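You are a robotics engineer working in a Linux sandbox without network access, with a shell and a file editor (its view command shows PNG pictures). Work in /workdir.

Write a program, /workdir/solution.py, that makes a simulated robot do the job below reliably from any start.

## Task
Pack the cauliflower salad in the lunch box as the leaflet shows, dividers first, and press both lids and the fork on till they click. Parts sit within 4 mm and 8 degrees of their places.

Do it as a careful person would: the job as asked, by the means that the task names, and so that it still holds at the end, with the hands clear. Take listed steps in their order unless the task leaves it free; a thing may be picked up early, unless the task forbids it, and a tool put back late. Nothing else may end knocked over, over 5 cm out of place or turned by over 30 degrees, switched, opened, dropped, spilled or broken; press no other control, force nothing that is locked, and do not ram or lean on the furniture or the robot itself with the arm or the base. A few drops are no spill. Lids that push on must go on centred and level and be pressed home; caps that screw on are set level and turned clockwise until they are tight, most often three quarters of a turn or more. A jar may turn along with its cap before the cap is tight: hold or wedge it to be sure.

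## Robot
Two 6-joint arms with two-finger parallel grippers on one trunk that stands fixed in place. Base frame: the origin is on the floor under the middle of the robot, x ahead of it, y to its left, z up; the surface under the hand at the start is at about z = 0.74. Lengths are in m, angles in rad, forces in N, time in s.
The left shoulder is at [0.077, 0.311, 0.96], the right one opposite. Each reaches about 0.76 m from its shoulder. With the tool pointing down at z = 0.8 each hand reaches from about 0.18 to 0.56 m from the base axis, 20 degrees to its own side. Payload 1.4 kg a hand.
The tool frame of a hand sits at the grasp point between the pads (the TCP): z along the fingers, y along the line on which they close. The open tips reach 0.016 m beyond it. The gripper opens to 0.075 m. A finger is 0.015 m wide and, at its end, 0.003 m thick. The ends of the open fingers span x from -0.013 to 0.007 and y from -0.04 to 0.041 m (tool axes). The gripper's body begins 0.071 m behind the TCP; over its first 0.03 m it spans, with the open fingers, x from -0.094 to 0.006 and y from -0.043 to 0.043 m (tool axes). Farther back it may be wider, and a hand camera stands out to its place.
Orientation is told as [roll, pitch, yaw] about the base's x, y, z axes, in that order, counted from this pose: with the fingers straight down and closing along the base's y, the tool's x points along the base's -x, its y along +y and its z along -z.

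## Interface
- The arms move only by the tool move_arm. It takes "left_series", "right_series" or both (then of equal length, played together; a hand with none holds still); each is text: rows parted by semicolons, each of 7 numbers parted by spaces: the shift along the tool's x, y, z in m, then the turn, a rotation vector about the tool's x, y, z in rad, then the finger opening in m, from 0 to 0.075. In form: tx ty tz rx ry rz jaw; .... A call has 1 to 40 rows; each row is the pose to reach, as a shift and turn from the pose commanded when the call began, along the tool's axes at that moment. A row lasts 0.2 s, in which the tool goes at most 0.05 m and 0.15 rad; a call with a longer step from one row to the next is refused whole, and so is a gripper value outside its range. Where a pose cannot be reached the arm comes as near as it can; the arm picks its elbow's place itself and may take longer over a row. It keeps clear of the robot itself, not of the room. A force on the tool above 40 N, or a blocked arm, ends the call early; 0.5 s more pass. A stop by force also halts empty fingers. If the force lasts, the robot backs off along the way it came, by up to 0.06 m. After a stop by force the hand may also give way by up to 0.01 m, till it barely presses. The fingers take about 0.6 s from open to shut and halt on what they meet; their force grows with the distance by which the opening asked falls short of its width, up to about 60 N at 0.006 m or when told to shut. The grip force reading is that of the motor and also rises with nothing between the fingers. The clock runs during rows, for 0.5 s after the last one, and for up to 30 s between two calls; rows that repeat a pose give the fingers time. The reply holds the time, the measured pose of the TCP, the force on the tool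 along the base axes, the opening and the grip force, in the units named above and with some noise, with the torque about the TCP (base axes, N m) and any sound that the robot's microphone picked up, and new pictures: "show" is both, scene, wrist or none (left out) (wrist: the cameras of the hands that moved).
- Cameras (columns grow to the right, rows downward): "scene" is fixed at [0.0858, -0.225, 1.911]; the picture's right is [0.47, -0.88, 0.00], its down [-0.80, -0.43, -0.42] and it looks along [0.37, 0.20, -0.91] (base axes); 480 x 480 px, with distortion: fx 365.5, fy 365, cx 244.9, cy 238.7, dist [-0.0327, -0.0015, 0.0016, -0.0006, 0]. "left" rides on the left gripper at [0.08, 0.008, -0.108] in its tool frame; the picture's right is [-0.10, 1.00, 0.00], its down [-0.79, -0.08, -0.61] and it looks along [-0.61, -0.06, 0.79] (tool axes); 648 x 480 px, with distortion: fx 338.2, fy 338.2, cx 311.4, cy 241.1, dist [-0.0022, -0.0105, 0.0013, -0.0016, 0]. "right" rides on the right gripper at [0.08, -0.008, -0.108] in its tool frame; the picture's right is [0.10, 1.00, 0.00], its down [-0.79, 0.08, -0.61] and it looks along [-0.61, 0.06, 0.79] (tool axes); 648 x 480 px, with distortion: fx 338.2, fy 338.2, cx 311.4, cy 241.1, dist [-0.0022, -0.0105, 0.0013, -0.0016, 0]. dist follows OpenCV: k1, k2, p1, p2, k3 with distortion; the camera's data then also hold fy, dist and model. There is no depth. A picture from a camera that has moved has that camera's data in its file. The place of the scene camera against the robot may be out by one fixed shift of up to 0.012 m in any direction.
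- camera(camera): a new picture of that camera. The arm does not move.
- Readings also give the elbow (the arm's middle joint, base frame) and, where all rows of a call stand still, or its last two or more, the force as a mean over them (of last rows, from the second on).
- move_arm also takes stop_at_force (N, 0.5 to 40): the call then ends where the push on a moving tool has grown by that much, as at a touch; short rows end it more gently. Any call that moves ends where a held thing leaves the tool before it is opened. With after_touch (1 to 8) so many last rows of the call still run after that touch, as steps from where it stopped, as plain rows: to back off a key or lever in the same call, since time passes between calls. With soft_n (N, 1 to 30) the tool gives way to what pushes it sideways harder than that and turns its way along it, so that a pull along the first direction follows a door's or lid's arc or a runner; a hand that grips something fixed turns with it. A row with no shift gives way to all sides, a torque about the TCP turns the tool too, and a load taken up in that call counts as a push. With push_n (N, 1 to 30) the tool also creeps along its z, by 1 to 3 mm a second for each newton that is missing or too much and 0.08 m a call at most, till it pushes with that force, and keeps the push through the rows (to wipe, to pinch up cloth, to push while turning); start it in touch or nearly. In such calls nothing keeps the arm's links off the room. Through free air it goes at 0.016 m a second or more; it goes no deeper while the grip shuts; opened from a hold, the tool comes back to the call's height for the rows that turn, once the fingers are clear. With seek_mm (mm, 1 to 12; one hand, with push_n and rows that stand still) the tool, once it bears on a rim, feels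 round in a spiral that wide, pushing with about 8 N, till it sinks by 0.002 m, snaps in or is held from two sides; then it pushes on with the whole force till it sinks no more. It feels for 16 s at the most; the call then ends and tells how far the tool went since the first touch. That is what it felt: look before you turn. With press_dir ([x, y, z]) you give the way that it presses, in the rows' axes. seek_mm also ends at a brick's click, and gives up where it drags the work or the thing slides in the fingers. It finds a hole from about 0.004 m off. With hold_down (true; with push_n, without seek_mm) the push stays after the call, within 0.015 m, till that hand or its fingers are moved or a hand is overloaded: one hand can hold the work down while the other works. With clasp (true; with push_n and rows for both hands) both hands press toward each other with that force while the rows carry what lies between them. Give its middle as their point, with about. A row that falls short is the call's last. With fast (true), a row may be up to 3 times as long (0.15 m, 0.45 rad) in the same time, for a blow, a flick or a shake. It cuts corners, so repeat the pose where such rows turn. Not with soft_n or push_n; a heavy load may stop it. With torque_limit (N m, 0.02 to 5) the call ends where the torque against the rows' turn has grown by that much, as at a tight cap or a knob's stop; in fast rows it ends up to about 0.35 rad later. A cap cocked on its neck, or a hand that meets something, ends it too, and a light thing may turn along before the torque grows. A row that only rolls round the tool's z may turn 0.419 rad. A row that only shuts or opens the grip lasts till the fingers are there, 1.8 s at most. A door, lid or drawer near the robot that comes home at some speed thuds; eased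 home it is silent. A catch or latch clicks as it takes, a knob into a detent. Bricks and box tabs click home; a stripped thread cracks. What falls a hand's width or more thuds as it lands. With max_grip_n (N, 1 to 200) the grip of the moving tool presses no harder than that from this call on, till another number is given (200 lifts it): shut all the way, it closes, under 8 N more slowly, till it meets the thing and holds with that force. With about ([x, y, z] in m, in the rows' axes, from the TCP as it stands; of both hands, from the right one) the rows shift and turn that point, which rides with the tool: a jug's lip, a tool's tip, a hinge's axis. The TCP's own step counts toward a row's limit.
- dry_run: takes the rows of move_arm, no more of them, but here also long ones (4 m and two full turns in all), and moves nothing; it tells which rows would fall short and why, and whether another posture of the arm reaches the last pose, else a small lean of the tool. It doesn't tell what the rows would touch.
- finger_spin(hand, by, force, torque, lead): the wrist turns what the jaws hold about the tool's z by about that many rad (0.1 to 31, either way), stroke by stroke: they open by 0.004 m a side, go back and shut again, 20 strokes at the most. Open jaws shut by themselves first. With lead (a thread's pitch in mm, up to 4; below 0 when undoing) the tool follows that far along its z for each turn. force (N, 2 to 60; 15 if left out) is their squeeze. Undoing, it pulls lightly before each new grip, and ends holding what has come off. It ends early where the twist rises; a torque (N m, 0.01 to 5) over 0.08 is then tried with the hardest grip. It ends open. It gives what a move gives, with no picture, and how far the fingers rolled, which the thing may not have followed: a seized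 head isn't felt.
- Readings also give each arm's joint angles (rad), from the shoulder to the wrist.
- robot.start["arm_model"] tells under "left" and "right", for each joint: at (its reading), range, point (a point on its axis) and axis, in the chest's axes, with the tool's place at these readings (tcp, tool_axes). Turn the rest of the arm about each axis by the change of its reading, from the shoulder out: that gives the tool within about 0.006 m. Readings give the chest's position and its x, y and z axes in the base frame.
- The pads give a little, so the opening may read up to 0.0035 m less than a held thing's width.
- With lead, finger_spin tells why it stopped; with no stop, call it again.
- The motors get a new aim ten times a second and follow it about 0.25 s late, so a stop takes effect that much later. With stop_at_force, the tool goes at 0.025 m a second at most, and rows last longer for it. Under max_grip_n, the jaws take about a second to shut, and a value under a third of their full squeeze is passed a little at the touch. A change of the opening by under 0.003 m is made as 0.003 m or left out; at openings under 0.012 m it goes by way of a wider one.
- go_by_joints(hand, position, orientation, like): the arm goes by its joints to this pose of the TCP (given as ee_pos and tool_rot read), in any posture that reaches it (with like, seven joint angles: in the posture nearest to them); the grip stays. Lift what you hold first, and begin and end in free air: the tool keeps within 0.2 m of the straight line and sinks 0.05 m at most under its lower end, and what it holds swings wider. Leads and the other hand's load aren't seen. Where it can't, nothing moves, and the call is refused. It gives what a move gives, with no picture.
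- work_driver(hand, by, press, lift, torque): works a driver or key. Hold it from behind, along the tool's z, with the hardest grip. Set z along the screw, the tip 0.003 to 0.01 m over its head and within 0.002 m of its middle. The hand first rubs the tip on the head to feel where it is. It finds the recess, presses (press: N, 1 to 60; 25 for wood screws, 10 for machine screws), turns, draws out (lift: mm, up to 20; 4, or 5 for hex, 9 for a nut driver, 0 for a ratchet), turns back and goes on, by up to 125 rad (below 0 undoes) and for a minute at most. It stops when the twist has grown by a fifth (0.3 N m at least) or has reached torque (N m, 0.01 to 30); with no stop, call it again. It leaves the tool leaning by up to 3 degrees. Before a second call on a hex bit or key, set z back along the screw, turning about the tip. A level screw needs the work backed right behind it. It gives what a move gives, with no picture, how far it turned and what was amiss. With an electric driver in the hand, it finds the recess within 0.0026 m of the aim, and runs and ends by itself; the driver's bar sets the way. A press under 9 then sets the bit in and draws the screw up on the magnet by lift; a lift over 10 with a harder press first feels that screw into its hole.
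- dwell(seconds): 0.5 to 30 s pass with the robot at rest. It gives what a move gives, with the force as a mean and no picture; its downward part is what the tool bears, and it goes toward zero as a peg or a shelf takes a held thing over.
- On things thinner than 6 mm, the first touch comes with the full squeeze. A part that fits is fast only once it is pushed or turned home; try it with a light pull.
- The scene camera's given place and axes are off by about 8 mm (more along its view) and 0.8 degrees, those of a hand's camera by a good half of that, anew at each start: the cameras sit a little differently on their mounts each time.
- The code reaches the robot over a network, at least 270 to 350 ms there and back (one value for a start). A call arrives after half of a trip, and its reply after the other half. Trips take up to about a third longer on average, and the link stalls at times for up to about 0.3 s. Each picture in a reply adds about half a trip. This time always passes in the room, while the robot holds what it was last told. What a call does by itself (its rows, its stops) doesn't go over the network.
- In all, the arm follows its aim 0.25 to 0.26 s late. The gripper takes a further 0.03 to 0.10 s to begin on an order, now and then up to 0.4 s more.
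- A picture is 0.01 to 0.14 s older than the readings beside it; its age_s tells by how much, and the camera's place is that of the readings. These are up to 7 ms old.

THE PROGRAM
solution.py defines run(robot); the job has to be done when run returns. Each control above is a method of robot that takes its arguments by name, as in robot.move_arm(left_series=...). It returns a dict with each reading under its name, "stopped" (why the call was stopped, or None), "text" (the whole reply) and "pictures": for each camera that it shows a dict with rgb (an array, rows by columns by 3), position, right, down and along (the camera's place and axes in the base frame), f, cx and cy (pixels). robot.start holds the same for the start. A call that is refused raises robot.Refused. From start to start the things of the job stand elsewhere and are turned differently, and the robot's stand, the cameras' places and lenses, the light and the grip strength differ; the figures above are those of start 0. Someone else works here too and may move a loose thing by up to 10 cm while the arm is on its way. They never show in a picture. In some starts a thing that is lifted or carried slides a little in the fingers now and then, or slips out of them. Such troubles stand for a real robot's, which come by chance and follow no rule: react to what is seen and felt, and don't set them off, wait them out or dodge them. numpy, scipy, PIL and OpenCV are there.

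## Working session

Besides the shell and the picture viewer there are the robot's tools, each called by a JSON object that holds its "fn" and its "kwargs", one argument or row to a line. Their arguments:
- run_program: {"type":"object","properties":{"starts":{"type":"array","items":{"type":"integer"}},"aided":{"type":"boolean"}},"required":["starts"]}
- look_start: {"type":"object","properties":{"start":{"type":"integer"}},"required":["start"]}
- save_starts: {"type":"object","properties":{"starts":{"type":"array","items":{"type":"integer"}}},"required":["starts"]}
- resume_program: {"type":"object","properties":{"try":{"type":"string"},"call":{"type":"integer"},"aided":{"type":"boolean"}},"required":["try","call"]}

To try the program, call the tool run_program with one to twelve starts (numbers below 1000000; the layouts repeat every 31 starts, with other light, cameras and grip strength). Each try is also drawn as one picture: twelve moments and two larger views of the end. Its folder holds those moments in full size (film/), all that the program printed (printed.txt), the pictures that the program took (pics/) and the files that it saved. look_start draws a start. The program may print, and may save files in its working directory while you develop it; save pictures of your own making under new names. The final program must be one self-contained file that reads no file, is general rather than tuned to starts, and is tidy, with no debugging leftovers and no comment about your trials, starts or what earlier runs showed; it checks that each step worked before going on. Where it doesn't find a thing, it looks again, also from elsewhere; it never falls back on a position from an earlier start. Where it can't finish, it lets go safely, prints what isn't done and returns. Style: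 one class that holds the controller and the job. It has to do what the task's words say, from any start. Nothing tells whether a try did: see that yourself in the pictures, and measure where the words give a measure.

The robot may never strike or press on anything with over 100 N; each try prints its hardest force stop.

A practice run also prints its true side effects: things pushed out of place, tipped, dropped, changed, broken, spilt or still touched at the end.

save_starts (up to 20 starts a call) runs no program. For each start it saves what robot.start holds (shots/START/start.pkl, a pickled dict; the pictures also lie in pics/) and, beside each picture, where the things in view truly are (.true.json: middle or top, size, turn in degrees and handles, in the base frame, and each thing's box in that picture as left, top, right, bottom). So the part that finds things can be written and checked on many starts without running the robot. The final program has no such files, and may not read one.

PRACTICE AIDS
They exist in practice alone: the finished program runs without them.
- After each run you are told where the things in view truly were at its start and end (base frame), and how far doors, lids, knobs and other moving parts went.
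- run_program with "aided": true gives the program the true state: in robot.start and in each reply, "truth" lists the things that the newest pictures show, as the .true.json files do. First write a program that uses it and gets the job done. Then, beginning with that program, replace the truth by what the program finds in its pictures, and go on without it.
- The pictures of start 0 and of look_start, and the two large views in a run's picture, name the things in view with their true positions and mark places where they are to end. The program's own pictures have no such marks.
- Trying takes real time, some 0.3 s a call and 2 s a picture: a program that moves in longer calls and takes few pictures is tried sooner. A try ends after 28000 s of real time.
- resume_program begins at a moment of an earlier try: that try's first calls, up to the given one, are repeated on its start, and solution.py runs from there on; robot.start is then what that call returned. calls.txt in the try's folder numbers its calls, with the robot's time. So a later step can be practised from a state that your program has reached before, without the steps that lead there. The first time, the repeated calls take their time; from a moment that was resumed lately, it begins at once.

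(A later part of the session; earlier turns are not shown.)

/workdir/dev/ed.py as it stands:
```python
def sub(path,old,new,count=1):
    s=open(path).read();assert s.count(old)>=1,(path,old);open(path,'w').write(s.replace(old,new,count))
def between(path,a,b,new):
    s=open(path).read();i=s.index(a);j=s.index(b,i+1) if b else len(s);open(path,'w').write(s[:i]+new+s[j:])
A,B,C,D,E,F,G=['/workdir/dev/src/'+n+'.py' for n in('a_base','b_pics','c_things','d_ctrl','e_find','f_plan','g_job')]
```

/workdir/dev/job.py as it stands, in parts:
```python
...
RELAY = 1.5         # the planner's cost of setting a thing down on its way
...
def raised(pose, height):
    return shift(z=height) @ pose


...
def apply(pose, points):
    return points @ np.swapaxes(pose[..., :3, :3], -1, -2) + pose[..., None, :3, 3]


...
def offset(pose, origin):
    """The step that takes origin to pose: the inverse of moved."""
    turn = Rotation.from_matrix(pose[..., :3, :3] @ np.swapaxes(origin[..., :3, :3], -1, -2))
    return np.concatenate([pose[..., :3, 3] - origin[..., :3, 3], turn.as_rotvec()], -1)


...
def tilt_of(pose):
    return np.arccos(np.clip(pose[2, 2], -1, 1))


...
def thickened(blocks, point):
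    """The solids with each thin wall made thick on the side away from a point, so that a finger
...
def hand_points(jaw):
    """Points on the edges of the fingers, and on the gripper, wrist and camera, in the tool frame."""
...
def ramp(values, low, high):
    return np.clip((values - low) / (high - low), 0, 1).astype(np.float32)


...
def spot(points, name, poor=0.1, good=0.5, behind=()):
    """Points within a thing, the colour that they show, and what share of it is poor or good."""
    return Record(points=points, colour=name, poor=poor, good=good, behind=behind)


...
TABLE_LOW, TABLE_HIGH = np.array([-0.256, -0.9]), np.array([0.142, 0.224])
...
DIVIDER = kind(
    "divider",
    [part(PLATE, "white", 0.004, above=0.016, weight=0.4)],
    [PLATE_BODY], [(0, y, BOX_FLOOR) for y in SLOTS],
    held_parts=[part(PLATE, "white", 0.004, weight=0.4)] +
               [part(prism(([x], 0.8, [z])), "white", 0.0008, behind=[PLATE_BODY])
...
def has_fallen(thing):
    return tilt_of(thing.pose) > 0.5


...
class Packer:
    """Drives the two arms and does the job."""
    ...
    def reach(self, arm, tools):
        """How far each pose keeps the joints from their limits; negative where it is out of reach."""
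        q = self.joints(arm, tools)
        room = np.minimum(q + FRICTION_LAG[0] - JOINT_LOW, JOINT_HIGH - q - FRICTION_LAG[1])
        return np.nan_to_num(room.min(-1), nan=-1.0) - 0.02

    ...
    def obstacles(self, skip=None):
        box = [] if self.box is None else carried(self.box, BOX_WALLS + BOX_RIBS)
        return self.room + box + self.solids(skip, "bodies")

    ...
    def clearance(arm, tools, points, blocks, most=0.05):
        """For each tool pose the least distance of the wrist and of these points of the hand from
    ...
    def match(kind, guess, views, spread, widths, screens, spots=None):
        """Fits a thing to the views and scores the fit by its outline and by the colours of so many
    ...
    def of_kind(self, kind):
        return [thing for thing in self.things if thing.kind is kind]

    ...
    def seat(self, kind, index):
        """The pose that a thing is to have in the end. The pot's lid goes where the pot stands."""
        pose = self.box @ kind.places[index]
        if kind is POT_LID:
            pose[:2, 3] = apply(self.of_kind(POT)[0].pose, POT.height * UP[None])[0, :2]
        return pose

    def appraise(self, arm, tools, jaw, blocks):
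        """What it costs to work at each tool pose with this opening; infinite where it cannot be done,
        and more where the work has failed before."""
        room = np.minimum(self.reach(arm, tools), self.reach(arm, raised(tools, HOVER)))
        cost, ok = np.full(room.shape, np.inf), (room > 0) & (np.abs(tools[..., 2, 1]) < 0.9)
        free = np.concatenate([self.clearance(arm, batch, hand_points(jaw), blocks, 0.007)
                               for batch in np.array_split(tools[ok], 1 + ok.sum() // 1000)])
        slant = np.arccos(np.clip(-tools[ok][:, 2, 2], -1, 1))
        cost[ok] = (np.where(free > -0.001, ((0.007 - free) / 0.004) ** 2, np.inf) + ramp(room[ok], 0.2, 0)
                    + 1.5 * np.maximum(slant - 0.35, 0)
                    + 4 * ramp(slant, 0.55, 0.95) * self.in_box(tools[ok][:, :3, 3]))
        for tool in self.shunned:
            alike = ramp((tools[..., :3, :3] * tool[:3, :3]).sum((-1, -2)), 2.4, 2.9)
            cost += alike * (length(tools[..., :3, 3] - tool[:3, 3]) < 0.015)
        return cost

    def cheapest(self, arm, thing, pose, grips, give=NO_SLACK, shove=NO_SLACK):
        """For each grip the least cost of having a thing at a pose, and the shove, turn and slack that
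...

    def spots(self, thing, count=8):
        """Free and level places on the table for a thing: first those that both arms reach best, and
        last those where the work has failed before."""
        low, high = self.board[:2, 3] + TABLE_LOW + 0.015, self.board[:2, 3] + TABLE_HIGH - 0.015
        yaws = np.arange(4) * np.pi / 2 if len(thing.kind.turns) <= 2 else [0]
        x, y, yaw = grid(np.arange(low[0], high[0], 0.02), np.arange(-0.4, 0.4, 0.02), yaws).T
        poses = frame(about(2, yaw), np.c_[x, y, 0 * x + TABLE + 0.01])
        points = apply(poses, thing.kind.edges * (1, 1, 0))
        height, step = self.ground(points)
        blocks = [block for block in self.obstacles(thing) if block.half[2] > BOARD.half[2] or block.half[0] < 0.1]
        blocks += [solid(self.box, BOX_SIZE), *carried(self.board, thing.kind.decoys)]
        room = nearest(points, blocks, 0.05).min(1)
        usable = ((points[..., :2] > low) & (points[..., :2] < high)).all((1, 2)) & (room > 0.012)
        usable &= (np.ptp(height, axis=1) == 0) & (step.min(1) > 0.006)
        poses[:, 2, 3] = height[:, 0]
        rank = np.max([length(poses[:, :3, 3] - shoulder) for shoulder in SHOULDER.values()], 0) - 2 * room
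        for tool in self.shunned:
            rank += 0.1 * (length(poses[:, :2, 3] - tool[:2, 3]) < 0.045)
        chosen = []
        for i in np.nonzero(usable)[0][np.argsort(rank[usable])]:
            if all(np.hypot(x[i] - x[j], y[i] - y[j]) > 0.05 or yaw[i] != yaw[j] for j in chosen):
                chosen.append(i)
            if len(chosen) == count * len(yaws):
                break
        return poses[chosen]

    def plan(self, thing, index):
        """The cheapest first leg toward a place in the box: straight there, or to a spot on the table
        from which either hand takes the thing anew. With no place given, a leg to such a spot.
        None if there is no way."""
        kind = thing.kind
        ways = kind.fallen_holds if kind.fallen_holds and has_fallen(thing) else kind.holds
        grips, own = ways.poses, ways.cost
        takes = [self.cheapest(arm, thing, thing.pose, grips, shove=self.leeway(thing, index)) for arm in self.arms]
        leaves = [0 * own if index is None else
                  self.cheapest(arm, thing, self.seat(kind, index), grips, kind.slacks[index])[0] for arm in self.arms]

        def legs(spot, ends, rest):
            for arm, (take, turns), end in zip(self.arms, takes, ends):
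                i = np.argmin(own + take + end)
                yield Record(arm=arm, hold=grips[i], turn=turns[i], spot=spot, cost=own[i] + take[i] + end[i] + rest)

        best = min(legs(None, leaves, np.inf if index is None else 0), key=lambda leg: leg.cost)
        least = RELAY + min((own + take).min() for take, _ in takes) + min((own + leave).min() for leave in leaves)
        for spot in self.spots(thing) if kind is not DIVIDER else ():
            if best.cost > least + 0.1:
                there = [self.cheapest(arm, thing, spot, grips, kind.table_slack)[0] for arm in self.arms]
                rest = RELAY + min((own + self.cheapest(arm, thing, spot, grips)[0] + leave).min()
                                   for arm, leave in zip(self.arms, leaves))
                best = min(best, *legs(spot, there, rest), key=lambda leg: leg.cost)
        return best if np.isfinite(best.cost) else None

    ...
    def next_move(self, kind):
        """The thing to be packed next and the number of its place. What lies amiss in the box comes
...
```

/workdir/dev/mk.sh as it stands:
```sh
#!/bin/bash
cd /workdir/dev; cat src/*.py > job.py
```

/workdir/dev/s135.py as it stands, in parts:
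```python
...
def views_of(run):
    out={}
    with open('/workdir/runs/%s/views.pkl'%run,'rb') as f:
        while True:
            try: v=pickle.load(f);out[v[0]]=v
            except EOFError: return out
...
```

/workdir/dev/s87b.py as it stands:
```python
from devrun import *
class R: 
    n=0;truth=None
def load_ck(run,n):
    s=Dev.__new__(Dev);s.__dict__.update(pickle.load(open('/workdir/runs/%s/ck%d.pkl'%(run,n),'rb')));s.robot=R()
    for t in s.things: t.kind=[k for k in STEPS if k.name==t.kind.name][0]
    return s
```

View /workdir/dev/a.png

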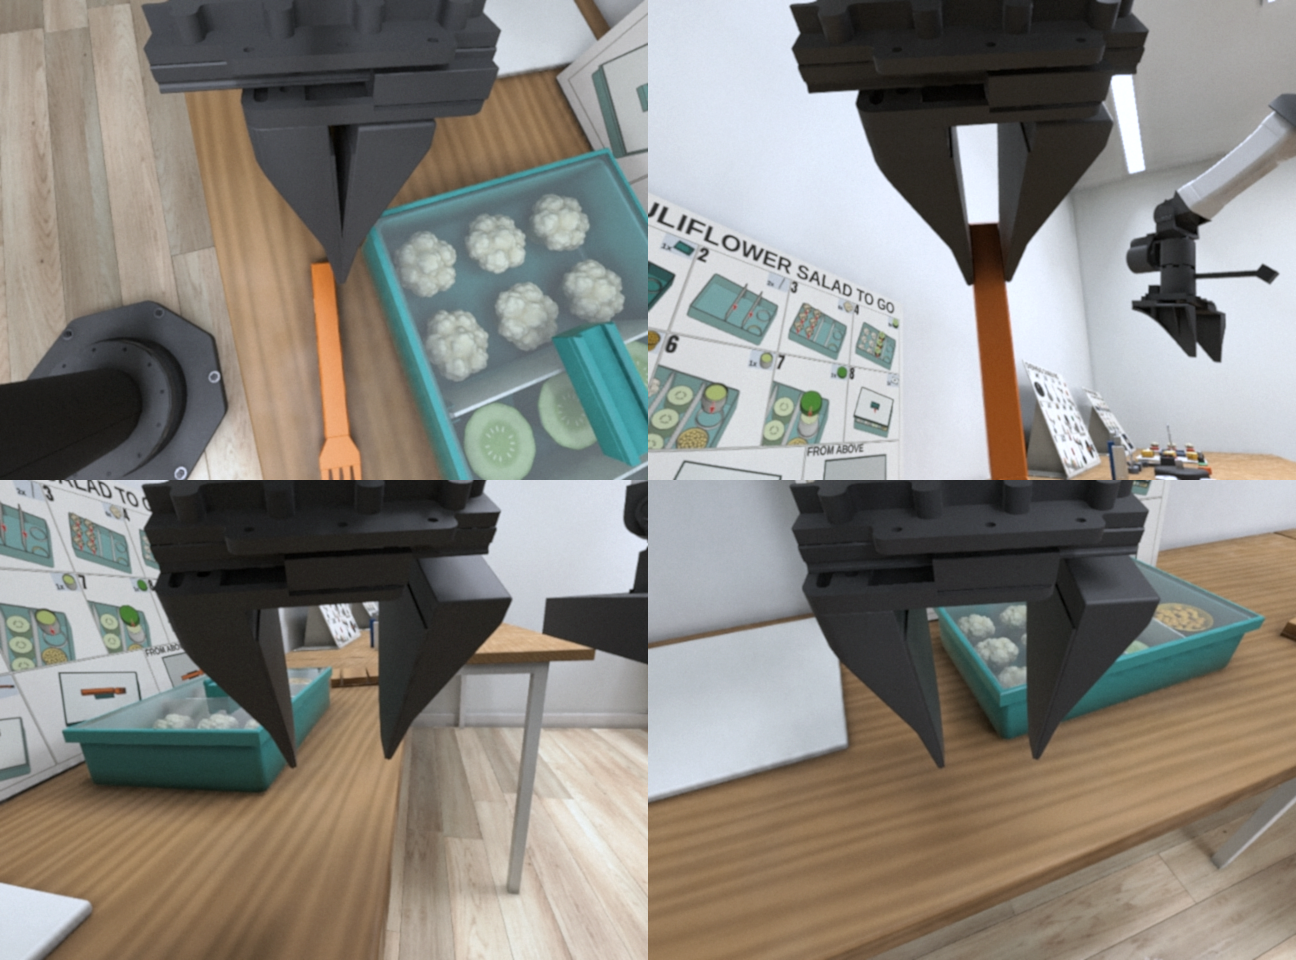

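```bash
cd /workdir/dev; cat > s183.py <<'E'
from s135 import *
import re,glob
for run,n0,n1,kind in (('057_start264',817,831,FORK),('056_start218',225,241,FLORET),('056_start171',678,693,POT)):
    V=views_of(run);s=load_ck(run,n0);s.say=lambda *a:0
    thing,index=Packer.next_move(s,kind);leg=Packer.plan(s,thing,index);arm=leg.arm
    _,side,pose,tool,box,things,grip,greys,width=V[n1]
    print(run,'cost %.1f'%leg.cost,'grip diff',mm(offset(grip,leg.hold)[:3]),dg(offset(grip,leg.hold)[3:]))
    target=s.seat(kind,index);give=kind.slacks[index]
    cost,(variant,)=s.cheapest(arm,thing,target,leg.hold[None],give)
    blocks=thickened(s.obstacles(thing),apply(target,UP[None]*kind.height/2)[0])
    for g in (leg.hold,grip):
        t=(target@variant@g)[None]
        print('  ',s.cheapest(arm,thing,target,g[None],give)[0],'reach',s.reach(arm,t).round(3),s.reach(arm,raised(t,HOVER)).round(3),'free',mm(s.clearance(arm,t,hand_points(kind.width+.004),blocks,.007)))
E
OMP_NUM_THREADS=1 python s183.py; grep -c "" /dev/null; for f in ../runs/05[3-7]_*/dev.txt ../runs/05[3-5]_*/printed.txt; do awk -v f=$f '/ down /{d=$1} /PICK [a-z]/{p=$0} /PUT FAILED/{if($1-d<=3 && $1!=l && prev ~ / down /){print f, $1, p}; l=$1} {prev=$0}' $f; done 2>/dev/null | cut -c1-130
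```

```text
057_start264 cost 4.1 grip diff [0.2, 0.0, -0.8] [0.0, 0.6, 0.0]
   [2.204] reach [0.305] [0.008] free [7.0]
   [inf] reach [0.29] [-0.021] free [7.0]
056_start218 cost 2.4 grip diff [1.5, 0.0, -4.8] [0.0, -0.9, 0.0]
   [2.3735] reach [0.581] [0.372] free [1.5]
   [inf] reach [0.601] [0.394] free [-1.5]
056_start171 cost 4.5 grip diff [-0.0, 0.0, -4.8] [0.0, 0.1, 0.0]
   [4.0182] reach [0.421] [0.299] free [0.6]
   [inf] reach [0.421] [0.306] free [-1.4]
0
../runs/056_start171/dev.txt 691 678 PICK dressing pot [0.448 0.038] right cost4.5 direct
../runs/056_start218/dev.txt 238 225 PICK floret [0.519 0.527] left cost2.4 direct
../runs/056_start228/dev.txt 416 111 PICK divider [ 0.248 -0.191] right cost0.0 direct
../runs/056_start228/dev.txt 424 111 PICK divider [ 0.248 -0.191] right cost0.0 direct
../runs/057_start264/dev.txt 829 817 PICK fork [ 0.449 -0.075] left cost4.1 direct
```

```bash
cd /workdir/dev; cp job.py job_old.py; cat > e_.py <<'E'
from ed import *
sub(F,'''        """Free and level places on the table for a thing: first those that both arms reach best, and
        last those where the work has failed before."""
''','''        """Free and level places on the table for a thing: first those that both arms reach best, and last
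        those where the work has failed before or, for a thing that has to tumble upright, the table ends."""
''')
sub(F,'''        for tool in self.shunned:
            rank += 0.1 *''','''        rank += 3 * np.maximum(low[0] + 0.11 - x, 0) * has_fallen(thing)
        for tool in self.shunned:
            rank += 0.1 *''')
E
python e_.py; ./mk.sh; cat > s184.py <<'E'
from s135 import *
import re,glob,job
import importlib.util,types
src=open('job_old.py').read();i=src.index('    def spots(');j=src.index('    def plan(')
ns=dict(vars(job));exec('class O:\n'+src[i:j],ns);old=ns['O'].spots
seen=set()
for f in sorted(glob.glob('/workdir/runs/0[345]*/ck*.pkl'))[int(sys.argv[1])::2]:
    run=f.split('/')[-2];n=int(re.search(r'ck(\d+)',f).group(1))
    try: s=load_ck(run,n)
    except Exception as e: continue
    s.say=lambda *a:0
    for t in s.things:
        if has_fallen(t) and t.sure and t.place is None and t.kind is not DIVIDER and (run,t.kind.name) not in seen:
            free=[i for i in range(len(t.kind.places)) if i not in [o.place for o in s.of_kind(t.kind)]]
            if not free: continue
            seen.add((run,t.kind.name));out=[]
            for fn in (old,Packer.spots):
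                s.spots=types.MethodType(fn,s);leg=Packer.plan(s,t,free[0])
                out.append('none' if leg is None else 'cost%.1f %s'%(leg.cost,'direct' if leg.spot is None else 'edge%.0f y%.2f'%(1e3*(leg.spot[0,3]-s.board[0,3]-TABLE_LOW[0]),leg.spot[1,3])))
            print(run,n,t.kind.name,int(np.degrees(tilt_of(t.pose))),out,flush=True)
E
(OMP_NUM_THREADS=1 timeout 500 python s184.py 0 > o1.txt 2>&1 & OMP_NUM_THREADS=1 timeout 500 python s184.py 1 > o2.txt 2>&1; wait); cat o1.txt o2.txt | sort | awk '!s[$1 $3]++'
```

```text
                                       ~~~~~~~~~~~^^^^^^^^^^^^^
                ^^^^^^^^^^^^
             ~~~~~~~~~~~~~^^^^^^^^^^^^^^^^^^^^^^^^^^^^^^^^^^^^^^^^^^^^^^^^^^^^^^^^^^^^^^^^
           ~~~~~~~~~~~~~^^^^^^^^^^^^^^^^^^^^^^^^^^^^^^^^^^^^^^^^^^^^^^^^^^^^^^^^^^^^^^^^^^^^^^^^^^^
    cost = self.appraise(arm, (pose @ variants)[:, None] @ grips, thing.kind.width + 0.004, blocks) + extra
    for tool in self.shunned:
    s.spots=types.MethodType(fn,s);leg=Packer.plan(s,t,free[0])
    takes = [self.cheapest(arm, thing, thing.pose, grips, shove=self.leeway(thing, index)) for arm in self.arms]
  File "/workdir/dev/job.py", line 1542, in appraise
034_start33 204 floret 64 ['cost4.7 edge95 y0.08', 'cost4.7 edge95 y0.08']
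034_start41 142 floret 62 ['cost4.7 direct', 'cost4.7 direct']
035_start42 565 cucumber chunk 91 ['none', 'none']
035_start64 141 floret 64 ['cost4.2 direct', 'cost4.2 direct']
039_start14 244 floret 67 ['none', 'none']
041_start15 759 fork 90 ['cost6.5 edge95 y0.00', 'cost6.5 edge95 y0.00']
042_start14 1010 floret 67 ['cost18.7 edge35 y-0.20', 'cost18.7 edge135 y-0.26']
043_start14 244 floret 67 ['none', 'none']
044_start65 757 dressing pot lid 179 ['cost24.8 edge55 y0.06', 'cost24.8 edge95 y0.06']
046_start109 1312 fork 174 ['cost21.3 edge35 y0.04', 'cost21.6 edge115 y0.20']
046_start126 171 floret 63 ['cost4.6 edge35 y-0.10', 'cost4.6 edge95 y0.02']
048_start129 201 fork 96 ['cost10.4 edge215 y0.26', 'cost10.4 edge215 y0.26']
049_start165 144 floret 65 ['cost5.4 edge75 y-0.12', 'cost5.5 direct']
055_start219 160 floret 63 ['cost4.6 edge35 y0.20', 'cost4.6 edge95 y-0.10']
056_start227 158 floret 64 ['cost5.0 direct', 'cost5.0 direct']
057_start222 260 floret 65 ['cost5.5 edge35 y0.16', 'cost5.5 edge115 y0.12']
057_start255 892 fork 175 ['cost20.3 edge55 y0.08', 'cost20.3 edge55 y0.08']
057_start264 865 fork 176 ['cost21.6 edge35 y0.12', 'cost21.3 edge75 y0.08']
AttributeError: 'Dev' object has no attribute 'shunned'
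Traceback (most recent call last):
```

```bash
cd /workdir/dev; sed -n '/DONE lunch box lid/,$p' ../runs/057_start255/dev.txt | cut -c1-170; cat > s185.py <<'E'
import re,glob,os,collections
C=collections.Counter();S=collections.defaultdict(list)
for d in sorted(glob.glob('/workdir/runs/0[2345][0-9]_*')):
    f=d+'/dev.txt'
    f=f if os.path.exists(f) else d+'/printed.txt'
    if not os.path.exists(f): continue
    k=None;drop=False
    for r in open(f):
        m=re.match(r'\d+ PICK ([a-z ]+) \[',r)
        if m: k=m.group(1);C[k]+=1;drop=False;n0=int(r.split()[0]);att=''
        if '*** DROP' in r: drop=True
        if ' down ' in r and not att: att=re.search(r'att (\[.*?\])',r).group(1) if 'att' in r else ''
        if 'left the tool' in r and not drop and k: S[k].append((os.path.basename(d).replace('_start',':'),int(re.search(r'\d+',r).group())-n0,att))
for k in C: print(k,C[k],len(S[k]),S[k] if k in('fork','lunch box lid','dressing pot lid','corn cup','dressing pot','divider') else [s[0] for s in S[k]])
E
python s185.py
```

```text
867 DONE lunch box lid
867 PICK fork [0.399 0.086] left cost1.0 direct
869   confirm fork 1 sc0.94 seen0.74 d [-0.2, 1.1, -0.2] 
876   down [-0.0, -1.0, 0.5] [0.5, 0.0, -0.1] att [-124.0, -15.0, -0.0] F [-1.0, 1.0, 2.0]
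   ! 878 move_arm ['stopped in row 11 (left hand): the held thing left the tool; the commanded pose is now the measured one']
880   PICK FAILED w 0.0
880 STUDY fork [0.402 0.083]
886   admit [('fork', 0.7), ('fork', 0.55), ('fork', 0.43), ('fork', 0.49), ('fork', 0.2), ('fork', 0.23)] [('fork', '')]
886   studied [0.23, 0.0, 0.23, 0.19, 0.21, 0.2, 0.22, 0.07, 0.0, 0.09, 0.0, 0.19] 
886 STUDY fork [0.41  0.053]
892   studied [0.62, 0.5, 0.82, 0.61, 0.62, 0.59, 0.64, 0.78, 0.49, 0.5, 0.56, 0.49, 0.58] 
892 PICK fork [0.409 0.054] left cost20.3 [0.4  0.08]
895   confirm fork 1 sc0.86 seen0.73 d [-0.5, 2.0, -0.6] 
904   down [-0.3, -0.9, 1.1] [0.3, -0.6, -0.1] att [-133.0, -21.0, 5.0] F [-2.0, 4.0, 2.0]
908   grip sc0.91 seen0.44 w 13.6 d [-2.6, -0.4, 0.1] [0.0, -0.2, -0.0] 
916   down [1.2, -0.5, -0.3] [-0.3, -0.7, 0.4] att [-90.0, 82.0, 0.0] F [1.0, 1.0, 3.0]
918 STUDY fork [0.398 0.08 ]
924   studied [0.87, 0.56, 0.74, 0.68, 0.6, 0.68, 0.6, 0.56, 0.49, 0.53, 0.47, 0.47] 
924 PICK fork [0.409 0.081] left cost0.7 direct
926   confirm fork 1 sc0.93 seen0.77 d [-0.4, 0.4, -0.3] 
933   down [1.1, -0.2, -0.1] [0.4, 0.3, -0.1] att [85.0, -15.0, -0.0] F [-1.0, -0.0, 2.0]
937   grip sc1.00 seen0.40 w 13.3 d [-0.8, -0.0, 2.7] [0.0, -0.0, 0.1] 
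943   down [0.3, 0.6, 1.0] [0.1, -0.4, 0.2] att [88.0, -14.0, -8.0] F [2.0, -0.0, 2.0]
943   let go est[-0.2, 0.7, 2.8] t8 F [2.0, -0.0, 2.0]
945 INSPECT 1
952   confirm fork 3 sc0.75 seen0.80 d [0.6, 0.2, 1.1] est[0.6, 0.2, 1.1] t1
952 PRESS fork
955   confirm fork 1 sc0.82 seen0.65 d [-0.6, 0.1, 0.2] est[-0.0, 0.4, 1.3] t0
960   down [0.2, 0.3, 2.1] [-0.1, 0.2, 0.4] att [-14.0, 32.0, -0.0] F [2.0, -1.0, 4.0]
   ! 965 move_arm ['heard: snap']
967   pressed 16 True
967 DONE fork
The lunch box is packed and shut, with the fork on it.
968 END 2090 105
dressing pot lid 142 3 [('038:65', 15, '[15.0, 0.0, -0.0]'), ('049:158', 15, '[-0.0, 0.0, 0.0]'), ('057:263', 16, '[-0.0, 0.0, 0.0]')]
lunch box lid 74 5 [('025:33', 16, '[-13.0, 30.0, -0.0]'), ('035:42', 17, '[-1.0, 7.0, -0.0]'), ('055:162', 13, '[2.0, 45.0, -0.0]'), ('056:171', 12, '[2.0, 45.0, -0.0]'), ('057:248', 15, '[0.0, 30.0, -0.0]')]
fork 135 7 [('038:68', 12, '[90.0, -15.0, -0.0]'), ('039:13', 12, '[-76.0, 0.0, 0.0]'), ('046:109', 16, '[-88.0, 0.0, 0.0]'), ('046:129', 12, '[81.0, 0.0, -0.0]'), ('056:224', 10, '[-124.0, -22.0, -0.0]'), ('057:255', 11, '[-124.0, -15.0, -0.0]'), ('057:264', 13, '[90.0, -22.0, -0.0]')]
divider 228 0 []
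floret 624 7 ['024:32', '039:14', '042:14', '043:14', '043:14', '056:221', '057:251']
cucumber chunk 351 6 ['028:37', '028:37', '029:37', '029:37', '046:109', '046:109']
corn cup 85 3 [('049:160', 13, '[0.0, -0.0, 0.0]'), ('049:167', 15, '[-0.0, 15.0, 0.0]'), ('056:228', 14, '[60.0, 7.0, 0.0]')]
dressing pot 102 1 [('056:221', 12, '[0.0, -7.0, 0.0]')]
```

```bash
cd /workdir/dev; cat > e_.py <<'E'
from ed import *
sub(F,'''        """Free and level places on the table for a thing: first those that both arms reach best, and last
        those where the work has failed before or, for a thing that has to tumble upright, the table ends."""
''','''        """Free and level places on the table for a thing: first those that both arms reach best, and
        last those that are risky or where the work has failed before."""
''')
sub(F,'''        rank += 3 * np.maximum(low[0] + 0.11 - x, 0) * has_fallen(thing)
''','''        rank += 0.3 * self.risk(thing, poses)
''')
sub(F,'''    def spots(self''','''    def risk(self, thing, spots):
        """The risk, from 0 to 1, that a fallen thing goes over the table's front edge as it tumbles upright."""
        return has_fallen(thing) * ramp(spots[..., 0, 3] - self.board[0, 3] - TABLE_LOW[0], 0.13, 0.03)

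    def spots(self''')
sub(F,'''                rest = RELAY + min((own + self.cheapest(arm, thing, spot, grips)[0] + leave).min()
                                   for arm, leave in zip(self.arms, leaves))
''','''                rest = min((own + self.cheapest(arm, thing, spot, grips)[0] + leave).min()
                           for arm, leave in zip(self.arms, leaves)) + RELAY + 3 * self.risk(thing, spot)
''')
E
python e_.py; ./mk.sh; sed -i 's/s.say=lambda \*a:0$/s.say=lambda *a:0;s.shunned=getattr(s,"shunned",[])/; s/runs\/0\[345\]\*/runs\/0[45]*/' s184.py; sed -i "s/out.append('none' if leg is None else 'cost%.1f %s'%(leg.cost,/out.append('none' if leg is None else 'cost%.1f %s'%(leg.cost,/" s184.py; (OMP_NUM_THREADS=1 timeout 500 python s184.py 0 > o1.txt 2>&1 & OMP_NUM_THREADS=1 timeout 500 python s184.py 1 > o2.txt 2>&1; wait); cat o1.txt o2.txt | sort | awk '!s[$1 $3]++'
```

```text
041_start15 759 fork 90 ['cost7.6 edge95 y0.00', 'cost7.6 edge95 y0.00']
042_start14 1010 floret 67 ['cost19.7 edge95 y-0.24', 'cost18.7 edge135 y-0.26']
043_start14 244 floret 67 ['none', 'none']
044_start65 757 dressing pot lid 179 ['cost25.3 edge175 y0.18', 'cost25.3 edge175 y0.18']
046_start109 1275 fork 172 ['cost22.7 edge95 y0.20', 'cost22.1 edge115 y0.20']
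046_start126 142 floret 63 ['cost4.2 direct', 'cost4.2 direct']
047_start129 141 fork 83 ['cost7.2 edge215 y0.26', 'cost7.2 edge215 y0.26']
048_start129 181 fork 178 ['cost27.8 edge235 y0.16', 'cost27.8 edge235 y0.16']
048_start131 137 fork 178 ['cost23.9 edge75 y0.10', 'cost23.2 edge95 y0.12']
049_start165 144 floret 65 ['cost5.5 direct', 'cost5.5 direct']
055_start219 135 floret 63 ['cost3.9 direct', 'cost3.9 direct']
056_start227 158 floret 64 ['cost5.0 direct', 'cost5.0 direct']
057_start222 260 floret 65 ['cost7.3 edge95 y0.06', 'cost5.9 edge115 y0.12']
057_start255 892 fork 175 ['cost21.5 edge95 y0.12', 'cost20.9 edge195 y0.26']
057_start264 865 fork 176 ['cost22.6 edge95 y0.20', 'cost22.0 edge115 y0.20']
```

```bash
cd /workdir/dev; python build.py; cat build.py; wc -l final.py; awk 'length>120' final.py; grep -n "last_\|all_finds\|\.fills\|truth\|open(\|print(" final.py; cat src/a_base.py
```

```text
"""Writes the final program: job.py without the development hooks."""
import re,sys
s=open('/workdir/dev/job.py').read()
s=re.sub(r'^ *(self\.(last_\w+|all_finds)|found\.fills) = .*\n','',s,flags=re.M)
s=re.sub(r'\n+class Packer','\n\n\nclass Packer',s)
s=s.rstrip('\n')+'\n\n\ndef run(robot):\n    Packer(robot).work()\n'
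open(sys.argv[1] if len(sys.argv)>1 else '/workdir/dev/final.py','w').write(s)
2105 final.py
2094:            print("Stopped:", trouble)
2101:        print("Not done: " + ", ".join(undone) if undone else "The lunch box is packed and shut, with the fork on it.")
"""Packs the cauliflower salad into the lunch box as the leaflet shows.

The arms are soft and their readings are off, so the program first calibrates each arm and hand
camera on the lunch box. It then finds every part in the hand cameras' pictures, plans grips that
are clear of the surroundings, and checks each step by picture, by feel or by its click.

Lengths are in m and angles in rad. A pose is a 4 x 4 matrix; the origin of a thing is the middle
of its underside. The box's x axis points to its far wall, its y axis away from the cup rings.
"""
from types import SimpleNamespace as Record

import cv2
import numpy as np
from scipy.optimize import least_squares
from scipy.spatial.transform import Rotation

TABLE = 0.74
UP = np.array([0.0, 0.0, 1.0])
OPEN = 0.075
RELAY = 1.5         # the planner's cost of setting a thing down on its way
HOVER = 0.07        # from this far above a grip the hand takes its last look


# ---------------------------------------------------------------------------------- geometry

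def frame(rot=np.eye(3), pos=(0.0, 0.0, 0.0)):
    """Poses from rotations and positions, which may both be stacked."""
    shape = np.broadcast_shapes(np.shape(rot)[:-2], np.shape(pos)[:-1])
    pose = np.zeros(shape + (4, 4))
    pose[..., :3, :3], pose[..., :3, 3], pose[..., 3, 3] = rot, pos, 1.0
    return pose


def about(axis, angle):
    """Rotations about the x (0), y (1) or z (2) axis."""
    i, j = (axis + 1) % 3, (axis + 2) % 3
    rot = np.zeros(np.shape(angle) + (3, 3))
    rot[..., axis, axis] = 1.0
    rot[..., i, i] = rot[..., j, j] = np.cos(angle)
    rot[..., j, i], rot[..., i, j] = np.sin(angle), -np.sin(angle)
    return rot


def level(x, y, z, yaw=0.0):
    return frame(about(2, yaw), (x, y, z))


def shift(x=0.0, y=0.0, z=0.0):
    return frame(pos=(x, y, z))


def raised(pose, height):
    return shift(z=height) @ pose


def inverse(pose):
    return np.linalg.inv(pose)


def apply(pose, points):
    return points @ np.swapaxes(pose[..., :3, :3], -1, -2) + pose[..., None, :3, 3]


def moved(pose, step):
    """The pose shifted by step[:3] and turned about its own origin by the vector step[3:]."""
    return frame(Rotation.from_rotvec(step[3:]).as_matrix() @ pose[:3, :3], pose[:3, 3] + step[:3])


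def offset(pose, origin):
    """The step that takes origin to pose: the inverse of moved."""
    turn = Rotation.from_matrix(pose[..., :3, :3] @ np.swapaxes(origin[..., :3, :3], -1, -2))
    return np.concatenate([pose[..., :3, 3] - origin[..., :3, 3], turn.as_rotvec()], -1)


def length(vectors):
    return np.linalg.norm(vectors, axis=-1)


def unit(vectors):
    return vectors / (length(vectors)[..., None] + 1e-12)


def yaw_of(pose):
    return np.arctan2(pose[1, 0], pose[0, 0])


def tilt_of(pose):
    return np.arccos(np.clip(pose[2, 2], -1, 1))


def grid(*axes):
    """All combinations of the values, one to a row."""
    return np.stack(np.meshgrid(*axes, indexing="ij"), -1).reshape(-1, len(axes)).astype(float)


FINGERS_DOWN = np.diag([-1.0, 1.0, -1.0])


def attitude(heading, lean, roll=0.0):
    """Rotation of the tool; with a lean the fingers point forward along the heading."""
    return about(2, heading) @ about(1, -lean) @ about(0, roll) @ FINGERS_DOWN


def angles_of(tool):
    """Heading, lean and roll of a tool pose."""
    return Rotation.from_matrix(tool[:3, :3] @ FINGERS_DOWN).as_euler("ZYX") * (1, -1, 1)


def eased(steps):
    """The shares of a way of so many full steps, from a gentle start to a gentle end."""
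    count = int(1.25 * steps) + 1
    speed = np.minimum(np.minimum(np.arange(count), np.arange(count)[::-1]) + 0.7, 1 + count / 6)
    return np.cumsum(speed)[:, None] / speed.sum()


def paced(step):
    """The stages of a change of the joints at a slow and even pace."""
    count = int(np.abs(step).max() / 0.014) + 1
    return step * np.arange(1, count + 1)[:, None] / count


def line(start, end, step=0.02, turn=0.08):
    """Tool poses from start (left out) to end. A change of heading alone keeps a load level."""
    a, b = angles_of(start), angles_of(end)
    way = end[:3, 3] - start[:3, 3]
    share = eased(max(length(way) / step, length(b - a) / turn))
    return frame(attitude(*(a + share * (b - a)).T), start[:3, 3] + share * way)


def solid(pose, size, corner=0.0):
    """An obstacle on this pose: a block, or an upright cylinder if the corners have a radius."""
    half = np.array(size) / 2
    return Record(pose=pose @ shift(z=half[2]), half=half, corner=corner)


def carried(pose, blocks):
    """Solids that are given in the frame of a pose, in the base frame."""
    return [Record(pose=pose @ block.pose, half=block.half, corner=block.corner) for block in blocks]


def thickened(blocks, point):
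    """The solids with each thin wall made thick on the side away from a point, so that a finger
    there cannot seem to reach through it."""
    grown = []
    for block in blocks:
        more = 0.007 * (block.half < 0.002) * (1, 1, 0)
        away = np.sign((block.pose[:3, 3] - point) @ block.pose[:3, :3])
        grown.append(Record(pose=block.pose @ frame(pos=more * away), half=block.half + more, corner=block.corner))
    return grown


def distance(points, block):
    """Signed distance of points from a solid."""
    gap = np.abs((points - block.pose[:3, 3]) @ block.pose[:3, :3]) - block.half
    x, y, z = gap[..., 0] + block.corner, gap[..., 1] + block.corner, gap[..., 2]
    side = np.hypot(np.maximum(x, 0), np.maximum(y, 0)) + np.minimum(np.maximum(x, y), 0) - block.corner
    return np.hypot(np.maximum(side, 0), np.maximum(z, 0)) + np.minimum(np.maximum(side, z), 0)


def nearest(points, blocks, most):
    """The distance of points from the nearest of the solids, as far as it is less than most."""
    least = np.full(points.shape[:-1], float(most))
    low, high = points.reshape(-1, 3).min(0, initial=9), points.reshape(-1, 3).max(0, initial=-9)
    for block in blocks:
        middle, extent = block.pose[:3, 3], np.abs(block.pose[:3, :3]) @ block.half + most
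        if (middle + extent > low).all() and (middle - extent < high).all():
            near = np.abs(points[..., 2] - middle[2]) < extent[2]
            near &= np.abs(points[..., 1] - middle[1]) < extent[1]
            near &= np.abs(points[..., 0] - middle[0]) < extent[0]
            least[near] = np.minimum(least[near], distance(points[near], block))
    return least


def blocked(eye, points, block):
    """Whether the solid lies on the line of sight to each point, and not merely right at the point."""
    start = (eye - block.pose[:3, 3]) @ block.pose[:3, :3]
    way = (points - eye) @ block.pose[:3, :3] + 1e-12
    a, b = (-block.half - start) / way, (block.half - 0.001 * UP - start) / way
    enter, leave = np.minimum(a, b).max(-1), np.maximum(a, b).min(-1)
    if block.corner:
        pace = length(way[:, :2])
        closest = -(way[:, :2] @ start[:2]) / pace ** 2
        miss = length(start[:2] + closest[:, None] * way[:, :2])
        chord = np.sqrt(np.maximum(block.corner ** 2 - miss ** 2, 0)) / pace
        enter, leave = np.maximum(enter, closest - chord), np.minimum(leave, closest + chord)
    return (enter < leave) & (enter > 0) & (enter < 1 - 0.004 / length(way))


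# ---------------------------------------------------------------------------------- the arm

SHOULDER = {"left": np.array([0.06, 0.3, 0.96]), "right": np.array([0.06, -0.3, 0.96])}
UPPER_ARM, FOREARM, WRIST = 0.264, np.array([0.245, 0.0, 0.06]), 0.074
TCP_IN_WRIST = np.array([0.1663, 0.0, -0.044])
TOOL_IN_WRIST = np.array([[0.0, 0.0, 1.0], [0.0, 1.0, 0.0], [-1.0, 0.0, 0.0]])
LINKS = ((2, (0, 0, 0)), (1, (0.02, 0, 0)), (1, (0, 0, UPPER_ARM)), (1, FOREARM), (2, (WRIST, 0, 0)), (0, (0, 0, 0)))
JOINT_LOW = np.array([-2.58, -1.535, -1.03, -1.535, -1.535, -2.059])
JOINT_HIGH = np.array([2.58, 2.059, 1.48, 1.535, 1.535, 2.059])
MIDDLE = np.array([0.0, 0.24, 0.2, 1.13, 0.0, 0.0])
BACKLASH = np.radians([0.155, 0.07, 0.0, 0.08, 0.13, 0.08])
# How far a joint's command must lead it before it moves down (first row) or up.
FRICTION_LAG = np.array([[-9, -35, -19, -21, -18, -15], [9, 25, 13, 21, 18, 15]]) / 1000
JOINT_STIFFNESS = np.array([80.0, 80.0, 80.0, 10.0, 10.0, 10.0])


def chain(side, q):
    """Tool pose, points on the joints' axes and those axes, for (stacked) joint angles."""
    rot, pos, points, axes = np.eye(3), SHOULDER[side] + 0 * q[..., :3], [], []
    for joint, (axis, link) in enumerate(LINKS):
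        pos = pos + rot @ np.array(link)
        rot = rot @ about(axis, q[..., joint])
        points.append(pos)
        axes.append(rot[..., axis])
    return frame(rot @ TOOL_IN_WRIST, pos + rot @ TCP_IN_WRIST), np.stack(points, -2), np.stack(axes, -2)


def forward(side, q):
    return chain(side, q)[0]


def jacobian(side, q, point=None):
    """Motion of a point that rides with the tool (the TCP if none is given) per joint."""
    tool, points, axes = chain(side, q)
    return np.vstack([np.cross(axes, (tool[:3, 3] if point is None else point) - points).T, axes.T])


def backward(side, tool):
    """Joint angles for (stacked) tool poses; NaN where the arm is too short."""
    rot = tool[..., :3, :3] @ TOOL_IN_WRIST.T
    wrist = tool[..., :3, 3] - rot @ TCP_IN_WRIST - SHOULDER[side]
    swing = np.arctan2(wrist[..., 1], wrist[..., 0])
    rot = about(2, -swing) @ rot
    pitch = np.arctan2(-rot[..., 2, 0], rot[..., 0, 0])
    x = length(wrist[..., :2]) - 0.02 - WRIST * np.cos(pitch)
    z = wrist[..., 2] + WRIST * np.sin(pitch)
    fore = length(FOREARM)
    cosine = (x * x + z * z - UPPER_ARM ** 2 - fore ** 2) / (2 * UPPER_ARM * fore)
    bend = np.arccos(np.where(np.abs(cosine) < 1, cosine, np.nan))
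    lift = np.arctan2(x, z) - np.arctan2(fore * np.sin(bend), UPPER_ARM + fore * np.cos(bend))
    elbow = bend - np.arctan2(FOREARM[0], FOREARM[2])
    return np.stack([swing, lift, elbow, pitch - lift - elbow, np.arcsin(np.clip(rot[..., 1, 0], -1, 1)),
                     np.arctan2(-rot[..., 1, 2], rot[..., 1, 1])], -1)


def read_joints(side, reply):
    """Joint angles from a reply, sharpened by the more finely told pose of the tool."""
    a, sign = reply[side + "_joint angles"], 1 if side == "right" else -1
    q = np.array([sign * a[0], a[1], a[3] - np.pi / 2, a[4], sign * (np.pi / 2 - a[5]), sign * a[6]])
    roll, pitch, yaw = reply[side + "_tool_rot"]
    told = frame(attitude(yaw, -pitch, roll), reply[side + "_ee_pos"])
    weight = np.repeat([10.0, 1.7], 3)
    rows = np.vstack([jacobian(side, q) * weight[:, None], np.eye(6)])
    return q + np.linalg.lstsq(rows, np.r_[offset(told, forward(side, q)) * weight, np.zeros(6)], rcond=None)[0]


def joint_errors(errors, q):
    """True less read joint angles: zero offsets, and sag under the weight of the links."""
    fore = np.cos(q[..., 1] + q[..., 2] - 0.24)
    hand = np.cos(q[..., 1] + q[..., 2] + q[..., 3])
    load = np.zeros(np.shape(q))
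    load[..., 3] = 1.35 * hand
    load[..., 2] = load[..., 3] + 5.1 * fore
    load[..., 1] = load[..., 2] + 8.2 * np.sin(q[..., 1])
    return errors[:6] + np.r_[0, errors[17:20], 0, 0] * load


def stand_error(side, errors):
    """The shift and tilt of the arm's foot, given that the TCP is read about right in a middle posture."""
    foot = shift(*SHOULDER[side])
    drift = forward(side, MIDDLE + joint_errors(errors, MIDDLE))[:3, 3] - forward(side, MIDDLE)[:3, 3]
    return moved(foot, np.r_[errors[6:9] - drift, errors[9:11], 0]) @ inverse(foot)


def true_tool(side, errors, q):
    return stand_error(side, errors) @ forward(side, q + joint_errors(errors, q))


def true_mount(mount, errors):
    return moved(mount, errors[11:17])


# Errors of an arm: 6 joint zeros, shift (3) and tilt (2) of its foot, camera mount (6), sag (3).
USUAL_ERRORS = np.r_[np.zeros(17), 0.0008, 0.0, 0.009]
ERROR_SPREAD = np.r_[0.015, 0.015, 0.015, 0.04, 0.04, 0.06, [0.003] * 3, [0.01] * 2,
                     [0.006] * 3, [0.008] * 3, 0.001, 0.001, 0.004]
FINGERTIP = np.array([0.0065, 0.0015, 0.015])       # the corner that the camera sees, from the pad


def wrist_motor(side, tools):
    """Points on the motor that stands out from the wrist, away from the robot, for (stacked) tool poses."""
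    wrist = apply(tools, -TCP_IN_WRIST[None] @ TOOL_IN_WRIST)
    across = unit(np.cross(UP, wrist - SHOULDER[side]))
    axis = unit(np.cross(tools[..., None, :3, 2], across))
    along, around = grid([0.055, 0.091], np.arange(8) * np.pi / 4).T[..., None]
    return wrist + along * axis + 0.031 * (np.cos(around) * across + np.sin(around) * np.cross(axis, across))


def finger(jaw, z):
    """The four corners of a finger's cross-section at each z of the tool frame, in mm."""
    back = np.interp(-z, [-16, 7, 27, 37, 49], [-5, -26, -43, -58, -90])
    thick = np.interp(-z, [-16, 10, 19, 31, 50], [3, 7.5, 11, 16, 25])
    return np.stack([np.c_[x, 500 * jaw + y, z] for x in (0 * z + 7, back) for y in (0 * z, thick)], 1)


def hand_points(jaw):
    """Points on the edges of the fingers, and on the gripper, wrist and camera, in the tool frame."""
    edges = finger(jaw, np.r_[np.arange(16, -50, -3.5), -56]).reshape(-1, 3)
    around = np.linspace(0, 2 * np.pi, 10, endpoint=False)
    rest = [grid([-94, 6], np.linspace(-1, 1, 9) * max(43, 500 * jaw + 15), [-56, -86]),
            grid(np.linspace(-80, -8, 6), [-43, 43], [-56, -86]),
            (80, 0, -108) + grid([-22, 0, 22], [-26, 0, 26], [-1, 25]) @ about(1, -0.66) * (1, 1, -1)]
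    rest += [np.c_[-44 + r * np.cos(around), r * np.sin(around), 0 * around + h]
             for r, h in ((30, -125), (42, -170), (48, -240))]
    return np.vstack([edges, edges * (1, -1, 1)] + rest) / 1000
```

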